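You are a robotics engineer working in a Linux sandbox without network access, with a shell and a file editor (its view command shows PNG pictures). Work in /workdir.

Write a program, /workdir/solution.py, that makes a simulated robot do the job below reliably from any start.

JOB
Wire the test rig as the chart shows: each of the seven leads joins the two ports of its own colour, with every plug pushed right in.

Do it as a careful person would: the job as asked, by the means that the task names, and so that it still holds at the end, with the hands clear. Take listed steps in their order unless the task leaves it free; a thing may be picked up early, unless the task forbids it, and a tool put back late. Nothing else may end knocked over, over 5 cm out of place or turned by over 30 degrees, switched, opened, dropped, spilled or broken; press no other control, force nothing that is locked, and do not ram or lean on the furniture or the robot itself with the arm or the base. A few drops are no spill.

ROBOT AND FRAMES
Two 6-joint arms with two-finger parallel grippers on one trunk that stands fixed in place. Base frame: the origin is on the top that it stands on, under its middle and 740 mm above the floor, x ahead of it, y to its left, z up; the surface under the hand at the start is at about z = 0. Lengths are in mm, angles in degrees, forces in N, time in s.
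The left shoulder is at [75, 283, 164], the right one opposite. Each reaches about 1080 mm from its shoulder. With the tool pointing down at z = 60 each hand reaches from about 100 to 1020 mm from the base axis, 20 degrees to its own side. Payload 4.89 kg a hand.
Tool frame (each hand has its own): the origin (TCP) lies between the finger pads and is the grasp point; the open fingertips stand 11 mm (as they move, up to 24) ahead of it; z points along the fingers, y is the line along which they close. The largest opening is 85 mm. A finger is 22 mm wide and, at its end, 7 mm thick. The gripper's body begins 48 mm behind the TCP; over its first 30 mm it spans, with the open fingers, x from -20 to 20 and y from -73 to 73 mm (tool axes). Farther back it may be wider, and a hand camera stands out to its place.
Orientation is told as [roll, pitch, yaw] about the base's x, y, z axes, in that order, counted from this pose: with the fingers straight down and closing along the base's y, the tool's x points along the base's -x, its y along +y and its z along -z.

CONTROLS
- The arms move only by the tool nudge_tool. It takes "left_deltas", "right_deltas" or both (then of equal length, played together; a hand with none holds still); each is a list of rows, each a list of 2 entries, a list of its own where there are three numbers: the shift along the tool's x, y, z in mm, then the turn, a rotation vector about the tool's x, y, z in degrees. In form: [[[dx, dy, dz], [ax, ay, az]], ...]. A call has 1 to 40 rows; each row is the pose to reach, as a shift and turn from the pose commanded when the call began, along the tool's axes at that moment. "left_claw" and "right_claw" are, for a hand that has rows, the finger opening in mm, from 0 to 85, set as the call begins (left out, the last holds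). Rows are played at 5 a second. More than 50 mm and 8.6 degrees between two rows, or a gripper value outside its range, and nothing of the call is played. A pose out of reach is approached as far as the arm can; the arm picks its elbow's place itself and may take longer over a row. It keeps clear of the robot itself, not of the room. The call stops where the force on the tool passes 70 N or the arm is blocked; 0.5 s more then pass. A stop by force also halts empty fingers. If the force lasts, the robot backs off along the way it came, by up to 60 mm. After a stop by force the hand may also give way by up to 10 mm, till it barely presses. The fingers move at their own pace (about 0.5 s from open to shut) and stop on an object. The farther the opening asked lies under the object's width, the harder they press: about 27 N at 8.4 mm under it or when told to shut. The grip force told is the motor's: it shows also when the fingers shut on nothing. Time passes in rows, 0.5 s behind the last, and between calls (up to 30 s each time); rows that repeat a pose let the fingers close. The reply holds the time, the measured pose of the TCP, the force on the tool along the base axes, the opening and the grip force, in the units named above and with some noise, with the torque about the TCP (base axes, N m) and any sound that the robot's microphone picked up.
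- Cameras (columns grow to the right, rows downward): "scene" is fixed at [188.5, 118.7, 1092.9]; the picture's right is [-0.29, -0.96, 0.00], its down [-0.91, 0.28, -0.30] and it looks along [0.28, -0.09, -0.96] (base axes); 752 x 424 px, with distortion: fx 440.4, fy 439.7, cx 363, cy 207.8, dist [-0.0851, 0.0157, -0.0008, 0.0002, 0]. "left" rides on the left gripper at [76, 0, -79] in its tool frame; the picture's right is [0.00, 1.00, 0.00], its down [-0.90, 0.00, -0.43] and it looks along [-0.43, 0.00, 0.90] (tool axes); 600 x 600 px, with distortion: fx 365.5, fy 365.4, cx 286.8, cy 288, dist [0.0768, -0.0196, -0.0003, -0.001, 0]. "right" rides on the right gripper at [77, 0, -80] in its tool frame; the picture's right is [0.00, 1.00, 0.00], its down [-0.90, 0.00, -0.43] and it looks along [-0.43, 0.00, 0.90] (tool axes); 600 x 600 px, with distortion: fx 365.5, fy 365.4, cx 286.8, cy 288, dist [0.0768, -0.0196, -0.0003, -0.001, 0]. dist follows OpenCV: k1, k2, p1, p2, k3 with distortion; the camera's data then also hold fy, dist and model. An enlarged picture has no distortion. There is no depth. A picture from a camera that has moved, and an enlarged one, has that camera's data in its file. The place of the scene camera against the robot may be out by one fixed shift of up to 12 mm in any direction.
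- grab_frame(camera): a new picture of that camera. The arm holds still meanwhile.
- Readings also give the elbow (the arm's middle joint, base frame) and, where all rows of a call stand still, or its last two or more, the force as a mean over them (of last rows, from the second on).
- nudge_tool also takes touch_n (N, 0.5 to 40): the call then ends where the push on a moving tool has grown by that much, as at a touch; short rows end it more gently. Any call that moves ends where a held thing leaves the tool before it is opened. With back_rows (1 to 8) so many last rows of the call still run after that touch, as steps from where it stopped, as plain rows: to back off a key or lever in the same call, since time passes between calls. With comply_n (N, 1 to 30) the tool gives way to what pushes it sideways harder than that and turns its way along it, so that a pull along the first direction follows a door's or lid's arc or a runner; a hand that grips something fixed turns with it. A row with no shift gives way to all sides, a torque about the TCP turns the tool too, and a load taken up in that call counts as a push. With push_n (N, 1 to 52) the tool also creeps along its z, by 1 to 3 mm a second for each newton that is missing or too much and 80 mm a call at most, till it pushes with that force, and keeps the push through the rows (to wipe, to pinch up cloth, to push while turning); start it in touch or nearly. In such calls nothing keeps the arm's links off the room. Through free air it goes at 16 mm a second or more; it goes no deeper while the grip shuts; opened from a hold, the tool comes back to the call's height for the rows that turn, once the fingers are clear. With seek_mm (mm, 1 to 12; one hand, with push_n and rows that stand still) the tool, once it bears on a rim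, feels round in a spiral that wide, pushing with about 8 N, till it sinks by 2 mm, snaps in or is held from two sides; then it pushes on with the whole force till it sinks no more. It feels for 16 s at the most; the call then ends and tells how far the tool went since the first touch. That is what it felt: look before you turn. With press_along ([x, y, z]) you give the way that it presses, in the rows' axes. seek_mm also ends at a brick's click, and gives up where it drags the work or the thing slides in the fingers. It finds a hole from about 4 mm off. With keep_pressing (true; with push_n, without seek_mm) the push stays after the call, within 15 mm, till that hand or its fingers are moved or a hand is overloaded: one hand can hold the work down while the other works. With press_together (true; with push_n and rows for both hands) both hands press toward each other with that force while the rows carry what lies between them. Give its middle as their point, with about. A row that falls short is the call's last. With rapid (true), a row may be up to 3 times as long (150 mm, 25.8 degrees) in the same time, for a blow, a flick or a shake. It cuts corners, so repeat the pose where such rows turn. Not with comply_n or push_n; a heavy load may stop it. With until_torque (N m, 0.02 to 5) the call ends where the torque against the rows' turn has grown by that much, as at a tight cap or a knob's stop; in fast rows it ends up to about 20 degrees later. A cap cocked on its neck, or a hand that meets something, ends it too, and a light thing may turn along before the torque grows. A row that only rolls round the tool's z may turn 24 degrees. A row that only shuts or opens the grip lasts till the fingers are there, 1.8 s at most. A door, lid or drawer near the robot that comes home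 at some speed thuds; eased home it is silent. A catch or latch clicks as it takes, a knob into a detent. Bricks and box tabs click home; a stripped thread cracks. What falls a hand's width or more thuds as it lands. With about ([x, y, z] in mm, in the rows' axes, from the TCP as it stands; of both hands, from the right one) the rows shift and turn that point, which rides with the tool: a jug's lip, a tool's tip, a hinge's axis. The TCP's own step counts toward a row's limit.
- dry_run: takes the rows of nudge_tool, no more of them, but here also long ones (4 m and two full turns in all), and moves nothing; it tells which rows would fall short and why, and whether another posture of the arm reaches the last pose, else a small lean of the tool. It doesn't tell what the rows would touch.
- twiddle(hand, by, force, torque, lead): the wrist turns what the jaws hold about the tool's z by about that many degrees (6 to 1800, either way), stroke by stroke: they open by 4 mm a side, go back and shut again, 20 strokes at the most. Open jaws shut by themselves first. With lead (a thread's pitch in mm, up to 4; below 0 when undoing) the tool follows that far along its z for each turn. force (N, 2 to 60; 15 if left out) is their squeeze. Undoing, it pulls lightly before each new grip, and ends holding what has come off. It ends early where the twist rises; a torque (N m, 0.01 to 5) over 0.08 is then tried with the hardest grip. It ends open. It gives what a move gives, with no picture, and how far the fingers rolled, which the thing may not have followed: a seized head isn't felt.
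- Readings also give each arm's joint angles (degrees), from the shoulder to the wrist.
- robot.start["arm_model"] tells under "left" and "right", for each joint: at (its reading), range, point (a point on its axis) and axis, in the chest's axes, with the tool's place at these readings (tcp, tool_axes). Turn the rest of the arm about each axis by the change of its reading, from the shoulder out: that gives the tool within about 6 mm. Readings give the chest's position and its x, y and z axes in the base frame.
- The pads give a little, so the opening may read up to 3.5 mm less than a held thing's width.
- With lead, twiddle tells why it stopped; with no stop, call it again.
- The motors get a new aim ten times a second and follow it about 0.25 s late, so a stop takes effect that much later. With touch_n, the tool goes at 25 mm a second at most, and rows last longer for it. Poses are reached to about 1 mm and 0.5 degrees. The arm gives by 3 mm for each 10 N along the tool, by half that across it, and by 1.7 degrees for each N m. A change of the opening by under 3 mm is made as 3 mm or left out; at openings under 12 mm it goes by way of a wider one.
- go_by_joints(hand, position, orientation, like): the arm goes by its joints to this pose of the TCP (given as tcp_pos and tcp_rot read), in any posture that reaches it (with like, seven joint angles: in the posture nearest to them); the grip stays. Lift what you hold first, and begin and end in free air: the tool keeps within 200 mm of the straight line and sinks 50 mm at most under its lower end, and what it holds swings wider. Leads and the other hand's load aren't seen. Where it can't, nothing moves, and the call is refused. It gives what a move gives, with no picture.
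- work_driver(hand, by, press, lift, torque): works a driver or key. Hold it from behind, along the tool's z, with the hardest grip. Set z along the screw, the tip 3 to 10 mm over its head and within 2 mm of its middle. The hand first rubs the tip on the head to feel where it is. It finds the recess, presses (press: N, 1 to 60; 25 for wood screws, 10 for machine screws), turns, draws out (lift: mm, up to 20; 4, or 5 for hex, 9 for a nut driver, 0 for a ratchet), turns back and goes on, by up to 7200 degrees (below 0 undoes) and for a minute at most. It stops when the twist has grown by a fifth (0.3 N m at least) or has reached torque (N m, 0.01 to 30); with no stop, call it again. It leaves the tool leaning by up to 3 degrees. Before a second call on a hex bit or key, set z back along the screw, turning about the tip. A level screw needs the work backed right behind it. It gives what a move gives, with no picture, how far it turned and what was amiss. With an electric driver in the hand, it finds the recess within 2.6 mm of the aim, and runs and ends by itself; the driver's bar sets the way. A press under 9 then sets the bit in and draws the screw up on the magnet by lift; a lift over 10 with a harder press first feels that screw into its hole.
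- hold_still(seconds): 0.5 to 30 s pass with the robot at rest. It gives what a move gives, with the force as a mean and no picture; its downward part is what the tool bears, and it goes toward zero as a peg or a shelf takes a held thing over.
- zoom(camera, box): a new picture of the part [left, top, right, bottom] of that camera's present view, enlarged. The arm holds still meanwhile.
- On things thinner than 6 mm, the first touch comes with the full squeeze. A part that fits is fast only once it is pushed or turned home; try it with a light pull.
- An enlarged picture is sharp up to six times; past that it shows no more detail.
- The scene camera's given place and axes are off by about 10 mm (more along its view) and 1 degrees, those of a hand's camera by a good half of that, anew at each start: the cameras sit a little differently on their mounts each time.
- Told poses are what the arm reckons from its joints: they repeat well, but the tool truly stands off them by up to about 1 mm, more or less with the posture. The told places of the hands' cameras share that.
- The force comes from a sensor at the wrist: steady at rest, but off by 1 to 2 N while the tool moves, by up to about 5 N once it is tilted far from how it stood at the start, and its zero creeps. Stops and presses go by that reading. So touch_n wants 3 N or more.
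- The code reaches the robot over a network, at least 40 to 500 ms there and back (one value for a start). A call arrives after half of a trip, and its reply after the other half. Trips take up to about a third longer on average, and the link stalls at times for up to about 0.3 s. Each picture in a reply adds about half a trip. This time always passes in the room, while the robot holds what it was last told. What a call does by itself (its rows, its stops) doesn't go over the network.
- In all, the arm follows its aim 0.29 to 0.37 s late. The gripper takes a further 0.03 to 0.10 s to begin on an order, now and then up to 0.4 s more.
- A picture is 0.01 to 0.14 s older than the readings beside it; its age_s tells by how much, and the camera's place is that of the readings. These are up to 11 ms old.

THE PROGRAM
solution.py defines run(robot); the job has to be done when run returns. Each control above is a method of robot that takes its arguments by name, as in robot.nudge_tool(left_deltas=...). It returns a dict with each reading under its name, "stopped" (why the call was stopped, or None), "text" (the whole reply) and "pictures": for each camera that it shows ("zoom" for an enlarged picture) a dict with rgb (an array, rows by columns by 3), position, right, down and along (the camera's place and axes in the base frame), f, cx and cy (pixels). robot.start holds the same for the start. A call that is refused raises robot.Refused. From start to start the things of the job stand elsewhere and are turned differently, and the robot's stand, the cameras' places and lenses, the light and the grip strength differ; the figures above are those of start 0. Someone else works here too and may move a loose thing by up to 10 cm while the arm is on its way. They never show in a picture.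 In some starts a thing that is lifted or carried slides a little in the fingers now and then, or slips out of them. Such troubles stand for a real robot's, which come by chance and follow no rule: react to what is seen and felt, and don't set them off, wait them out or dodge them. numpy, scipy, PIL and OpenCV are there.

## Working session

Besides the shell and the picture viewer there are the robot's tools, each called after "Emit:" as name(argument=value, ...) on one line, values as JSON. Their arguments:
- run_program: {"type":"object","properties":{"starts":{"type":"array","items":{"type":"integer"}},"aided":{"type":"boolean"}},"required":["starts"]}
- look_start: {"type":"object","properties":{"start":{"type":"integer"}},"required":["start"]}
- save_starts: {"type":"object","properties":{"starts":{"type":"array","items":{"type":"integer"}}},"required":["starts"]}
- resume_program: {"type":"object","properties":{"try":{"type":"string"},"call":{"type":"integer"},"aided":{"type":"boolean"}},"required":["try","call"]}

Start 0 reads:
time_s: 0.0
left_tcp_pos: [551.5, 337.3, 379.5]
left_tcp_rot: [0.0, 0.0, 0.0]
left_contact_force: [0.0, 0.0, 0.0]
left_moment: [0.0, 0.0, 0.0]
left_gripper_width: 85.2
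left_finger_force: 0.1
left_joint angles: [-6.0, -1.4, 0.0, 86.6, 85.2, 90.0, -6.1]
left_elbow: [49.9, 411.8, 589.1]
right_tcp_pos: [525.9, -195.4, 347.8]
right_tcp_rot: [0.0, 0.0, 0.0]
right_contact_force: [0.0, 0.0, 0.0]
right_moment: [0.0, 0.0, 0.0]
right_gripper_width: 85.2
right_finger_force: 0.0
right_joint angles: [10.7, 1.0, 0.0, 88.9, 89.9, 90.0, 10.7]
right_elbow: [65.9, -412.0, 589.0]
chest position: [-0.2, -0.1, 163.9]
chest axes: [[1.0, 0.0, 0.0], [0.0, 1.0, 0.0], [0.0, 0.0, 1.0]]
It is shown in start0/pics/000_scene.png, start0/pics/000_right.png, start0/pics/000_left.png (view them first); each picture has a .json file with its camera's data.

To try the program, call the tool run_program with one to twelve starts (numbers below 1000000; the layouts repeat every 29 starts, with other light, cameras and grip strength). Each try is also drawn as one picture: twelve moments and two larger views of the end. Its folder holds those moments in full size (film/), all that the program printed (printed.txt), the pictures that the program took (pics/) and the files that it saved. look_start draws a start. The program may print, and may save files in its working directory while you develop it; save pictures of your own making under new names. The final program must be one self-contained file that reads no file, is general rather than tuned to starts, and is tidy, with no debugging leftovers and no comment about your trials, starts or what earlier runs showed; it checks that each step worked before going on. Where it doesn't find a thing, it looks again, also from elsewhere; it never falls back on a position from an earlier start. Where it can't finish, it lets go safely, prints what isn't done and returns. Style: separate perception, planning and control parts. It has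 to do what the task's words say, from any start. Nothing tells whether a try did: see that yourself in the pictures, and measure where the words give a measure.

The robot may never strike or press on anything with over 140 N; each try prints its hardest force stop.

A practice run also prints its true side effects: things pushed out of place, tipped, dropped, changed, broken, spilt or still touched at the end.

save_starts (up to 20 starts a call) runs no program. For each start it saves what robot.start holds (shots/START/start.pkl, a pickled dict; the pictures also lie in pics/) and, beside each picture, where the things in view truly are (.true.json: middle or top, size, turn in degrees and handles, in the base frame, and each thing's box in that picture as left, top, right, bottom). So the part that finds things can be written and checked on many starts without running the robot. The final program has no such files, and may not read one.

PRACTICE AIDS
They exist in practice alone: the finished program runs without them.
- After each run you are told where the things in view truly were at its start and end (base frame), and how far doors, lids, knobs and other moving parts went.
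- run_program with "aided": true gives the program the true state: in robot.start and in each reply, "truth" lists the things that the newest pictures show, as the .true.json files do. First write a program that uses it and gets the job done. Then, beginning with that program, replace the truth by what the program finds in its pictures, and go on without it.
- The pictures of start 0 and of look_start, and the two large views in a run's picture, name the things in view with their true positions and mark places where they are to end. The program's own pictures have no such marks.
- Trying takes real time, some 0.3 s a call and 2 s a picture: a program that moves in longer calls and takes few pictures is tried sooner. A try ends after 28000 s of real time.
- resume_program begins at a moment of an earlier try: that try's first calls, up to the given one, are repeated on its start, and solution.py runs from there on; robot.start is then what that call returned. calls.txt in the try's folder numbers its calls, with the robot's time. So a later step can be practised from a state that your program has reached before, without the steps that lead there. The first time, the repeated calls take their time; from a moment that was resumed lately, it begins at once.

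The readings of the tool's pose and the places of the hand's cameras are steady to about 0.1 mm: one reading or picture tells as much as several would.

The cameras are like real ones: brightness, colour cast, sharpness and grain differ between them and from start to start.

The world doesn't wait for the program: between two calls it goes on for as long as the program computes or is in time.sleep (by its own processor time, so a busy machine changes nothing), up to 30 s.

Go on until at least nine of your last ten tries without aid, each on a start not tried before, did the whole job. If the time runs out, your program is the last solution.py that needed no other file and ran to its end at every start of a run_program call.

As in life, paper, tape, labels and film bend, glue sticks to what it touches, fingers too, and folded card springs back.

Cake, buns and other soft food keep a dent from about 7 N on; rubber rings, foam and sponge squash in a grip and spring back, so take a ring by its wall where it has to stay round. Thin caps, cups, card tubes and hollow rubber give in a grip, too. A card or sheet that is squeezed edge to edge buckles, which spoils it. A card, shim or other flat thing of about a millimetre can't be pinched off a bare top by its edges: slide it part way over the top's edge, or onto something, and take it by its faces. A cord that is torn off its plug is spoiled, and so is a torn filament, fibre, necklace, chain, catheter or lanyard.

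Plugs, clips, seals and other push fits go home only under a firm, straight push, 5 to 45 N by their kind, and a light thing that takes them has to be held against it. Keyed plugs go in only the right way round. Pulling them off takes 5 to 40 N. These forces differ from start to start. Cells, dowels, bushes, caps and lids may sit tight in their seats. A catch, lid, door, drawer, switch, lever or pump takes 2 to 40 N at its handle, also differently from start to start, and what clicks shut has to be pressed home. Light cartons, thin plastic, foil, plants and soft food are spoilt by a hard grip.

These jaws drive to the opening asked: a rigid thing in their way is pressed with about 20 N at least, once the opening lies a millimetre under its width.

```bash
cd /workdir; ls -laR . | head -50; cat start0/pics/*.json; nproc; free -g; python3 -c "import cv2, scipy, numpy; print(cv2.__version__, scipy.__version__, numpy.__version__)"; pip list 2>/dev/null
```

```text
.:
total 16
drwxr-xr-x  4 agent agent 4096 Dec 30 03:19 .
drwxr-xr-x 22 root  root  4096 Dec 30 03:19 ..
drwxr-xr-x  2 agent agent 4096 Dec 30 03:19 pics
drwxr-xr-x  3 agent agent 4096 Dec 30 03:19 start0

./pics:
total 8
drwxr-xr-x 2 agent agent 4096 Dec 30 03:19 .
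drwxr-xr-x 4 agent agent 4096 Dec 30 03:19 ..

./start0:
total 12
drwxr-xr-x 3 agent agent 4096 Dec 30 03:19 .
drwxr-xr-x 4 agent agent 4096 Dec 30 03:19 ..
drwxr-xr-x 2 agent agent 4096 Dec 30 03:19 pics

./start0/pics:
total 1340
drwxr-xr-x 2 agent agent   4096 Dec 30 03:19 .
drwxr-xr-x 3 agent agent   4096 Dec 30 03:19 ..
-rw-r--r-- 1 agent agent    270 Jan  1  1970 000_left.json
-rw-r--r-- 1 agent agent 459173 Jan  1  1970 000_left.png
-rw-r--r-- 1 agent agent    270 Jan  1  1970 000_right.json
-rw-r--r-- 1 agent agent 394009 Jan  1  1970 000_right.png
-rw-r--r-- 1 agent agent    276 Jan  1  1970 000_scene.json
-rw-r--r-- 1 agent agent 489703 Jan  1  1970 000_scene.png
{"position": [475.4, 336.9, 458.9], "right": [-0.0009, 1.0, 0.0008], "down": [0.9029, 0.0005, 0.4298], "along": [0.4298, 0.001, -0.9029], "f": 365.5, "cx": 286.8, "cy": 288.0, "fy": 365.4, "dist": [0.0768, -0.0196, -0.0003, -0.001, 0], "model": "radial", "age_s": 0.127}{"position": [449.3, -194.9, 427.8], "right": [-0.0013, 1.0, 0.0004], "down": [0.9027, 0.001, 0.4302], "along": [0.4302, 0.0009, -0.9027], "f": 365.5, "cx": 286.8, "cy": 288.0, "fy": 365.4, "dist": [0.0768, -0.0196, -0.0003, -0.001, 0], "model": "radial", "age_s": 0.11}{"position": [188.5, 118.7, 1092.9], "right": [-0.2937, -0.9559, 0.0], "down": [-0.9131, 0.2806, -0.2958], "along": [0.2827, -0.0869, -0.9553], "f": 440.4, "cx": 363.0, "cy": 207.8, "fy": 439.7, "dist": [-0.0851, 0.0157, -0.0008, 0.0002, 0], "model": "radial", "age_s": 0.136}2
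               total        used        free      shared  buff/cache   available
Mem:               3           0           3           0           0           3
Swap:              0           0           0
4.12.0 1.16.1 2.3.5
```

View /workdir/start0/pics/000_scene.png

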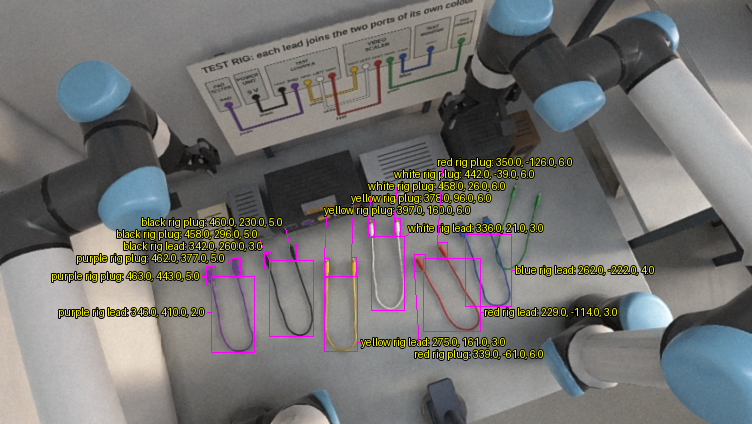

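View /workdir/start0/pics/000_right.png

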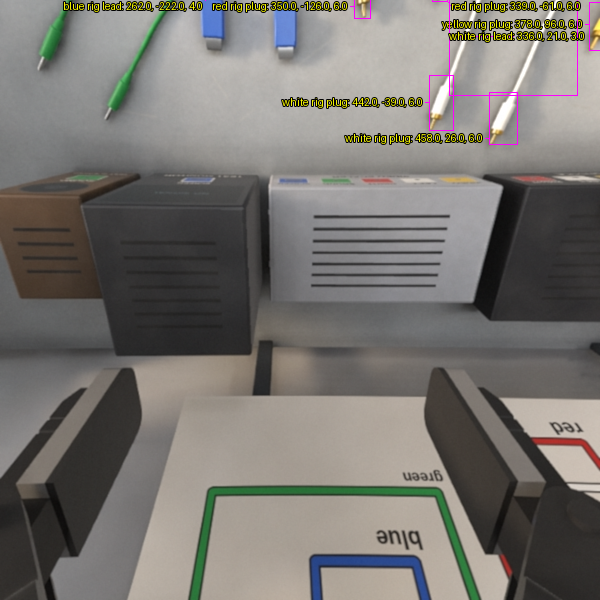

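View /workdir/start0/pics/000_left.png

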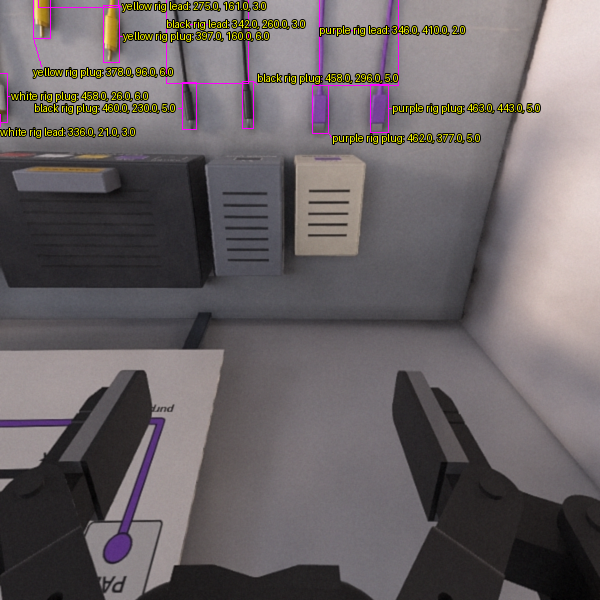

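Emit:
save_starts(starts=[0,1,2,3,4,5,6,7,8,9,10,11,12,13,14,15,16,17,18,19])

```text
shots/0: start.pkl, pics/000_scene.true.json, pics/000_right.true.json, pics/000_left.true.json
shots/1: start.pkl, pics/000_scene.true.json, pics/000_right.true.json, pics/000_left.true.json
shots/2: start.pkl, pics/000_scene.true.json, pics/000_right.true.json, pics/000_left.true.json
shots/3: start.pkl, pics/000_scene.true.json, pics/000_right.true.json, pics/000_left.true.json
shots/4: start.pkl, pics/000_scene.true.json, pics/000_right.true.json, pics/000_left.true.json
shots/5: start.pkl, pics/000_scene.true.json, pics/000_right.true.json, pics/000_left.true.json
shots/6: start.pkl, pics/000_scene.true.json, pics/000_right.true.json, pics/000_left.true.json
shots/7: start.pkl, pics/000_scene.true.json, pics/000_right.true.json, pics/000_left.true.json
shots/8: start.pkl, pics/000_scene.true.json, pics/000_right.true.json, pics/000_left.true.json
shots/9: start.pkl, pics/000_scene.true.json, pics/000_right.true.json, pics/000_left.true.json
shots/10: start.pkl, pics/000_scene.true.json, pics/000_right.true.json, pics/000_left.true.json
shots/11: start.pkl, pics/000_scene.true.json, pics/000_right.true.json, pics/000_left.true.json
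shots/12: start.pkl, pics/000_scene.true.json, pics/000_right.true.json, pics/000_left.true.json
shots/13: start.pkl, pics/000_scene.true.json, pics/000_right.true.json, pics/000_left.true.json
shots/14: start.pkl, pics/000_scene.true.json, pics/000_right.true.json, pics/000_left.true.json
shots/15: start.pkl, pics/000_scene.true.json, pics/000_right.true.json, pics/000_left.true.json
shots/16: start.pkl, pics/000_scene.true.json, pics/000_right.true.json, pics/000_left.true.json
shots/17: start.pkl, pics/000_scene.true.json, pics/000_right.true.json, pics/000_left.true.json
shots/18: start.pkl, pics/000_scene.true.json, pics/000_right.true.json, pics/000_left.true.json
shots/19: start.pkl, pics/000_scene.true.json, pics/000_right.true.json, pics/000_left.true.json
```

Emit:
save_starts(starts=[20,21,22,23,24,25,26,27,28,29,30,31])

```text
shots/20: start.pkl, pics/000_scene.true.json, pics/000_right.true.json, pics/000_left.true.json
shots/21: start.pkl, pics/000_scene.true.json, pics/000_right.true.json, pics/000_left.true.json
shots/22: start.pkl, pics/000_scene.true.json, pics/000_right.true.json, pics/000_left.true.json
shots/23: start.pkl, pics/000_scene.true.json, pics/000_right.true.json, pics/000_left.true.json
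shots/24: start.pkl, pics/000_scene.true.json, pics/000_right.true.json, pics/000_left.true.json
shots/25: start.pkl, pics/000_scene.true.json, pics/000_right.true.json, pics/000_left.true.json
shots/26: start.pkl, pics/000_scene.true.json, pics/000_right.true.json, pics/000_left.true.json
shots/27: start.pkl, pics/000_scene.true.json, pics/000_right.true.json, pics/000_left.true.json
shots/28: start.pkl, pics/000_scene.true.json, pics/000_right.true.json, pics/000_left.true.json
shots/29: start.pkl, pics/000_scene.true.json, pics/000_right.true.json, pics/000_left.true.json
shots/30: start.pkl, pics/000_scene.true.json, pics/000_right.true.json, pics/000_left.true.json
shots/31: start.pkl, pics/000_scene.true.json, pics/000_right.true.json, pics/000_left.true.json
```

```bash
cd /workdir; ls -R shots/0; cat shots/0/pics/000_scene.true.json; echo; cat shots/0/pics/000_left.true.json; echo; python3 -c "
import pickle
s=pickle.load(open('shots/0/start.pkl','rb'))
for k,v in s.items():
    if k=='pictures':
        for c,p in v.items(): print(c,{a:(b if a!='rgb' else b.shape) for a,b in p.items()})
    else: print(k,v)
"
```

```text
shots/0:
pics
start.pkl

shots/0/pics:
000_left.json
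000_left.png
000_left.true.json
000_right.json
000_right.png
000_right.true.json
000_scene.json
000_scene.png
000_scene.true.json
{"time_s": 0.0, "things": [{"name": "purple rig lead", "centre": [346.0, 410.0, 2.0], "corners": [[274.0, 431.0, 2.0], [269.0, 387.0, 2.0], [441.0, 377.0, 5.0], [442.0, 443.0, 5.0]], "top_z": 5.0, "box": [211, 276, 254, 352]}, {"name": "purple rig plug", "centre": [463.0, 443.0, 5.0], "size": [16.0, 9.0, 46.0], "yaw": -90.0, "tilt": 90, "foot_top_z": [0.0, 9.0], "box": [206, 266, 215, 285]}, {"name": "purple rig plug", "centre": [462.0, 377.0, 5.0], "size": [16.0, 9.0, 46.0], "yaw": -90.0, "tilt": 90, "foot_top_z": [0.0, 9.0], "box": [231, 258, 240, 277]}, {"name": "black rig lead", "centre": [342.0, 260.0, 3.0], "corners": [[264.0, 277.0, 2.0], [267.0, 240.0, 2.0], [439.0, 230.0, 5.0], [437.0, 296.0, 5.0]], "top_z": 5.0, "box": [269, 260, 313, 336]}, {"name": "black rig plug", "centre": [458.0, 296.0, 5.0], "size": [10.0, 10.0, 46.0], "yaw": -88.0, "tilt": 90, "foot_top_z": [0.0, 10.0], "box": [264, 252, 271, 269]}, {"name": "black rig plug", "centre": [460.0, 230.0, 5.0], "size": [10.0, 10.0, 46.0], "yaw": -88.0, "tilt": 90, "foot_top_z": [0.0, 10.0], "box": [289, 243, 296, 261]}, {"name": "yellow rig lead", "centre": [275.0, 161.0, 3.0], "corners": [[195.0, 159.0, 2.0], [358.0, 102.0, 6.0], [376.0, 166.0, 6.0], [212.0, 200.0, 2.0]], "top_z": 6.0, "box": [324, 276, 357, 351]}, {"name": "yellow rig plug", "centre": [397.0, 160.0, 6.0], "size": [11.0, 11.0, 47.0], "yaw": -106.0, "tilt": 90, "foot_top_z": [0.0, 11.0], "box": [324, 258, 329, 277]}, {"name": "yellow rig plug", "centre": [378.0, 96.0, 6.0], "size": [11.0, 11.0, 47.0], "yaw": -106.0, "tilt": 90, "foot_top_z": [0.0, 11.0], "box": [351, 257, 356, 276]}, {"name": "white rig lead", "centre":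 [336.0, 21.0, 3.0], "corners": [[258.0, 21.0, 2.0], [421.0, -34.0, 6.0], [437.0, 30.0, 6.0], [265.0, 57.0, 2.0]], "top_z": 6.0, "box": [371, 236, 404, 310]}, {"name": "white rig plug", "centre": [458.0, 26.0, 6.0], "size": [11.0, 11.0, 47.0], "yaw": -103.0, "tilt": 90, "foot_top_z": [0.0, 11.0], "box": [368, 219, 374, 237]}, {"name": "white rig plug", "centre": [442.0, -39.0, 6.0], "size": [11.0, 11.0, 47.0], "yaw": -103.0, "tilt": 90, "foot_top_z": [0.0, 11.0], "box": [394, 218, 400, 236]}, {"name": "red rig lead", "centre": [229.0, -114.0, 3.0], "corners": [[157.0, -103.0, 2.0], [159.0, -150.0, 2.0], [329.0, -130.0, 6.0], [318.0, -65.0, 6.0]], "top_z": 6.0, "box": [423, 258, 480, 331]}, {"name": "red rig plug", "centre": [339.0, -61.0, 6.0], "size": [11.0, 11.0, 47.0], "yaw": -80.0, "tilt": 90, "foot_top_z": [0.0, 11.0], "box": [414, 254, 425, 271]}, {"name": "red rig plug", "centre": [350.0, -126.0, 6.0], "size": [11.0, 11.0, 47.0], "yaw": -80.0, "tilt": 90, "foot_top_z": [0.0, 11.0], "box": [437, 242, 447, 259]}, {"name": "blue rig lead", "centre": [262.0, -222.0, 4.0], "corners": [[185.0, -240.0, 2.0], [355.0, -259.0, 6.0], [361.0, -194.0, 5.0], [189.0, -194.0, 2.0]], "top_z": 6.0, "box": [465, 234, 511, 306]}]}
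{"time_s": 0.0, "things": [{"name": "purple rig lead", "centre": [346.0, 410.0, 2.0], "corners": [[274.0, 431.0, 2.0], [269.0, 387.0, 2.0], [441.0, 377.0, 5.0], [442.0, 443.0, 5.0]], "top_z": 5.0, "box": [319, -30, 398, 85]}, {"name": "purple rig plug", "centre": [463.0, 443.0, 5.0], "size": [16.0, 9.0, 46.0], "yaw": -90.0, "tilt": 90, "foot_top_z": [0.0, 9.0], "box": [370, 84, 388, 132]}, {"name": "purple rig plug", "centre": [462.0, 377.0, 5.0], "size": [16.0, 9.0, 46.0], "yaw": -90.0, "tilt": 90, "foot_top_z": [0.0, 9.0], "box": [312, 85, 328, 133]}, {"name": "black rig lead", "centre": [342.0, 260.0, 3.0], "corners": [[264.0, 277.0, 2.0], [267.0, 240.0, 2.0], [439.0, 230.0, 5.0], [437.0, 296.0, 5.0]], "top_z": 5.0, "box": [166, -30, 248, 83]}, {"name": "black rig plug", "centre": [458.0, 296.0, 5.0], "size": [10.0, 10.0, 46.0], "yaw": -88.0, "tilt": 90, "foot_top_z": [0.0, 10.0], "box": [242, 81, 253, 128]}, {"name": "black rig plug", "centre": [460.0, 230.0, 5.0], "size": [10.0, 10.0, 46.0], "yaw": -88.0, "tilt": 90, "foot_top_z": [0.0, 10.0], "box": [182, 82, 196, 129]}, {"name": "yellow rig lead", "centre": [275.0, 161.0, 3.0], "corners": [[195.0, 159.0, 2.0], [358.0, 102.0, 6.0], [376.0, 166.0, 6.0], [212.0, 200.0, 2.0]], "top_z": 6.0, "box": [38, -34, 118, 7]}, {"name": "yellow rig plug", "centre": [397.0, 160.0, 6.0], "size": [11.0, 11.0, 47.0], "yaw": -106.0, "tilt": 90, "foot_top_z": [0.0, 11.0], "box": [103, 5, 119, 62]}, {"name": "yellow rig plug", "centre": [378.0, 96.0, 6.0], "size": [11.0, 11.0, 47.0], "yaw": -106.0, "tilt": 90, "foot_top_z": [0.0, 11.0], "box": [33, -21, 50, 38]}, {"name": "white rig lead", "centre": [336.0, 21.0, 3.0], "corners": [[258.0, 21.0, 2.0], [421.0, -34.0, 6.0], [437.0, 30.0, 6.0], [265.0, 57.0, 2.0]], "top_z": 6.0, "box": [-15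, -36, -2, 75]}, {"name": "white rig plug", "centre": [458.0, 26.0, 6.0], "size": [11.0, 11.0, 47.0], "yaw": -103.0, "tilt": 90, "foot_top_z": [0.0, 11.0], "box": [-11, 73, 7, 122]}, {"name": "white rig plug", "centre": [442.0, -39.0, 6.0], "size": [11.0, 11.0, 47.0], "yaw": -103.0, "tilt": 90, "foot_top_z": [0.0, 11.0]}, {"name": "red rig lead", "centre": [229.0, -114.0, 3.0], "corners": [[157.0, -103.0, 2.0], [159.0, -150.0, 2.0], [329.0, -130.0, 6.0], [318.0, -65.0, 6.0]], "top_z": 6.0}, {"name": "red rig plug", "centre": [339.0, -61.0, 6.0], "size": [11.0, 11.0, 47.0], "yaw": -80.0, "tilt": 90, "foot_top_z": [0.0, 11.0]}, {"name": "red rig plug", "centre": [350.0, -126.0, 6.0], "size": [11.0, 11.0, 47.0], "yaw": -80.0, "tilt": 90, "foot_top_z": [0.0, 11.0]}, {"name": "blue rig lead", "centre": [262.0, -222.0, 4.0], "corners": [[185.0, -240.0, 2.0], [355.0, -259.0, 6.0], [361.0, -194.0, 5.0], [189.0, -194.0, 2.0]], "top_z": 6.0}]}
stopped None
text time_s: 0.0
left_tcp_pos: [551.5, 337.3, 379.5]
left_tcp_rot: [0.0, 0.0, 0.0]
left_contact_force: [0.0, 0.0, 0.0]
left_moment: [0.0, 0.0, 0.0]
left_gripper_width: 85.2
left_finger_force: 0.1
left_joint angles: [-6.0, -1.4, 0.0, 86.6, 85.2, 90.0, -6.1]
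left_elbow: [49.9, 411.8, 589.1]
right_tcp_pos: [525.9, -195.4, 347.8]
right_tcp_rot: [0.0, 0.0, 0.0]
right_contact_force: [0.0, 0.0, 0.0]
right_moment: [0.0, 0.0, 0.0]
right_gripper_width: 85.2
right_finger_force: 0.0
right_joint angles: [10.7, 1.0, 0.0, 88.9, 89.9, 90.0, 10.7]
right_elbow: [65.9, -412.0, 589.0]
chest position: [-0.2, -0.1, 163.9]
chest axes: [[1.0, 0.0, 0.0], [0.0, 1.0, 0.0], [0.0, 0.0, 1.0]]
time_s 0.0
left_tcp_pos [551.5, 337.3, 379.5]
left_tcp_rot [0.0, 0.0, 0.0]
left_contact_force [0.0, 0.0, 0.0]
left_moment [0.0, 0.0, 0.0]
left_gripper_width 85.2
left_finger_force 0.1
left_joint angles [-6.0, -1.4, 0.0, 86.6, 85.2, 90.0, -6.1]
left_elbow [49.9, 411.8, 589.1]
right_tcp_pos [525.9, -195.4, 347.8]
right_tcp_rot [0.0, 0.0, 0.0]
right_contact_force [0.0, 0.0, 0.0]
right_moment [0.0, 0.0, 0.0]
right_gripper_width 85.2
right_finger_force 0.0
right_joint angles [10.7, 1.0, 0.0, 88.9, 89.9, 90.0, 10.7]
right_elbow [65.9, -412.0, 589.0]
chest position [-0.2, -0.1, 163.9]
chest axes [[1.0, 0.0, 0.0], [0.0, 1.0, 0.0], [0.0, 0.0, 1.0]]
scene {'position': array([ 188.5,  118.7, 1092.9]), 'right': array([-0.2937, -0.9559,  0.    ]), 'down': array([-0.9131,  0.2806, -0.2958]), 'along': array([ 0.2827, -0.0869, -0.9553]), 'f': 440.4, 'cx': 363.0, 'cy': 207.8, 'fy': 439.7, 'dist': array([-0.0851,  0.0157, -0.0008,  0.0002,  0.    ]), 'model': 'radial', 'age_s': 0.136, 'rgb': (424, 752, 3)}
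right {'position': array([ 449.3, -194.9,  427.8]), 'right': array([-1.3e-03,  1.0e+00,  4.0e-04]), 'down': array([0.9027, 0.001 , 0.4302]), 'along': array([ 4.302e-01,  9.000e-04, -9.027e-01]), 'f': 365.5, 'cx': 286.8, 'cy': 288.0, 'fy': 365.4, 'dist': array([ 0.0768, -0.0196, -0.0003, -0.001 ,  0.    ]), 'model': 'radial', 'age_s': 0.11, 'rgb': (600, 600, 3)}
left {'position': array([475.4, 336.9, 458.9]), 'right': array([-9.e-04,  1.e+00,  8.e-04]), 'down': array([9.029e-01, 5.000e-04, 4.298e-01]), 'along': array([ 0.4298,  0.001 , -0.9029]), 'f': 365.5, 'cx': 286.8, 'cy': 288.0, 'fy': 365.4, 'dist': array([ 0.0768, -0.0196, -0.0003, -0.001 ,  0.    ]), 'model': 'radial', 'age_s': 0.127, 'rgb': (600, 600, 3)}
arm_model {'left': {'at': [-6.03, -1.41, 0.0, 86.62, 85.18, 90.03, -6.07], 'range': [[-170.0, 170.0], [-95.0, 112.0], [0.0, 0.0], [2.0, 164.0], [-66.0, 273.0], [-170.0, 170.0], [-175.0, 175.0]], 'point': [[60.0, 420.0, 0.0], [74.5, 282.8, 0.0], [74.5, 282.8, 0.0], [50.3, 411.9, 424.9], [438.8, 453.0, 457.6], [452.2, 326.7, 457.6], [551.5, 337.2, 357.5]], 'axis': [[0.0, 0.0, -1.0], [-0.1051, 0.9945, 0.0], [0.0, 0.0, 0.0], [-0.1051, 0.9945, 0.0], [0.1051, -0.9945, 0.0], [0.9945, 0.1051, -0.0007], [0.0007, -0.0005, 1.0]], 'slides': [False, False, False, False, False, False, False], 'tcp': [551.4, 337.3, 215.5], 'tool_axes': [[-1.0, 0.0007, 0.0007], [0.0007, 1.0, 0.0005], [-0.0007, 0.0005, -1.0]]}, 'right': {'at': [10.74, 1.04, 0.0, 88.85, 89.88, 89.99, 10.73], 'range': [[-170.0, 170.0], [-95.0, 112.0], [0.0, 0.0], [2.0, 164.0], [-66.0, 273.0], [-170.0, 170.0], [-175.0, 175.0]], 'point': [[60.0, -420.0, 0.0], [34.3, -284.4, 0.0], [34.3, -284.4, 0.0], [66.3, -411.7, 425.0], [451.4, -338.7, 425.7], [427.7, -213.9, 425.7], [526.0, -195.2, 325.7]], 'axis': [[0.0, 0.0, 1.0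], [-0.1863, 0.9825, 0.0], [0.0, 0.0, 0.0], [-0.1863, 0.9825, 0.0], [0.1863, -0.9825, 0.0], [-0.9825, -0.1863, 0.0002], [-0.0002, 0.0001, -1.0]], 'slides': [False, False, False, False, False, False, False], 'tcp': [525.9, -195.2, 183.7], 'tool_axes': [[-1.0, -0.0001, 0.0002], [-0.0001, 1.0, 0.0001], [-0.0002, 0.0001, -1.0]]}}
```

```bash
cd /workdir; mkdir -p v; cat > mont.py <<'E'
import sys, cv2, numpy as np
def mont(ims, cols, out=None, scale=1.0):
    ims=[cv2.imread(i) if isinstance(i,str) else i for i in ims]
    if scale!=1: ims=[cv2.resize(i,None,fx=scale,fy=scale,interpolation=cv2.INTER_AREA if scale<1 else cv2.INTER_CUBIC) for i in ims]
    h=max(i.shape[0] for i in ims); w=max(i.shape[1] for i in ims)
    rows=(len(ims)+cols-1)//cols
    M=np.zeros((rows*h,cols*w,3),np.uint8)
    for k,i in enumerate(ims):
        if i.ndim==2: i=cv2.cvtColor(i,cv2.COLOR_GRAY2BGR)
        M[k//cols*h:k//cols*h+i.shape[0],k%cols*w:k%cols*w+i.shape[1]]=i
    if out: cv2.imwrite(out,M)
    return M
if __name__=='__main__':
    mont(sys.argv[4:],int(sys.argv[2]),sys.argv[1],float(sys.argv[3]))
E
python3 -c "
from mont import *
for k in range(3):
    mont([cv2.imread(f'shots/{i}/pics/000_scene.png')[:, 80:680] for i in range(k*9,k*9+9)],3,f'v/sc{k}.png')
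mont(['shots/0/pics/000_scene.png'],1,'v/s0.png',2.2)
"
```

```text
(no output)
```

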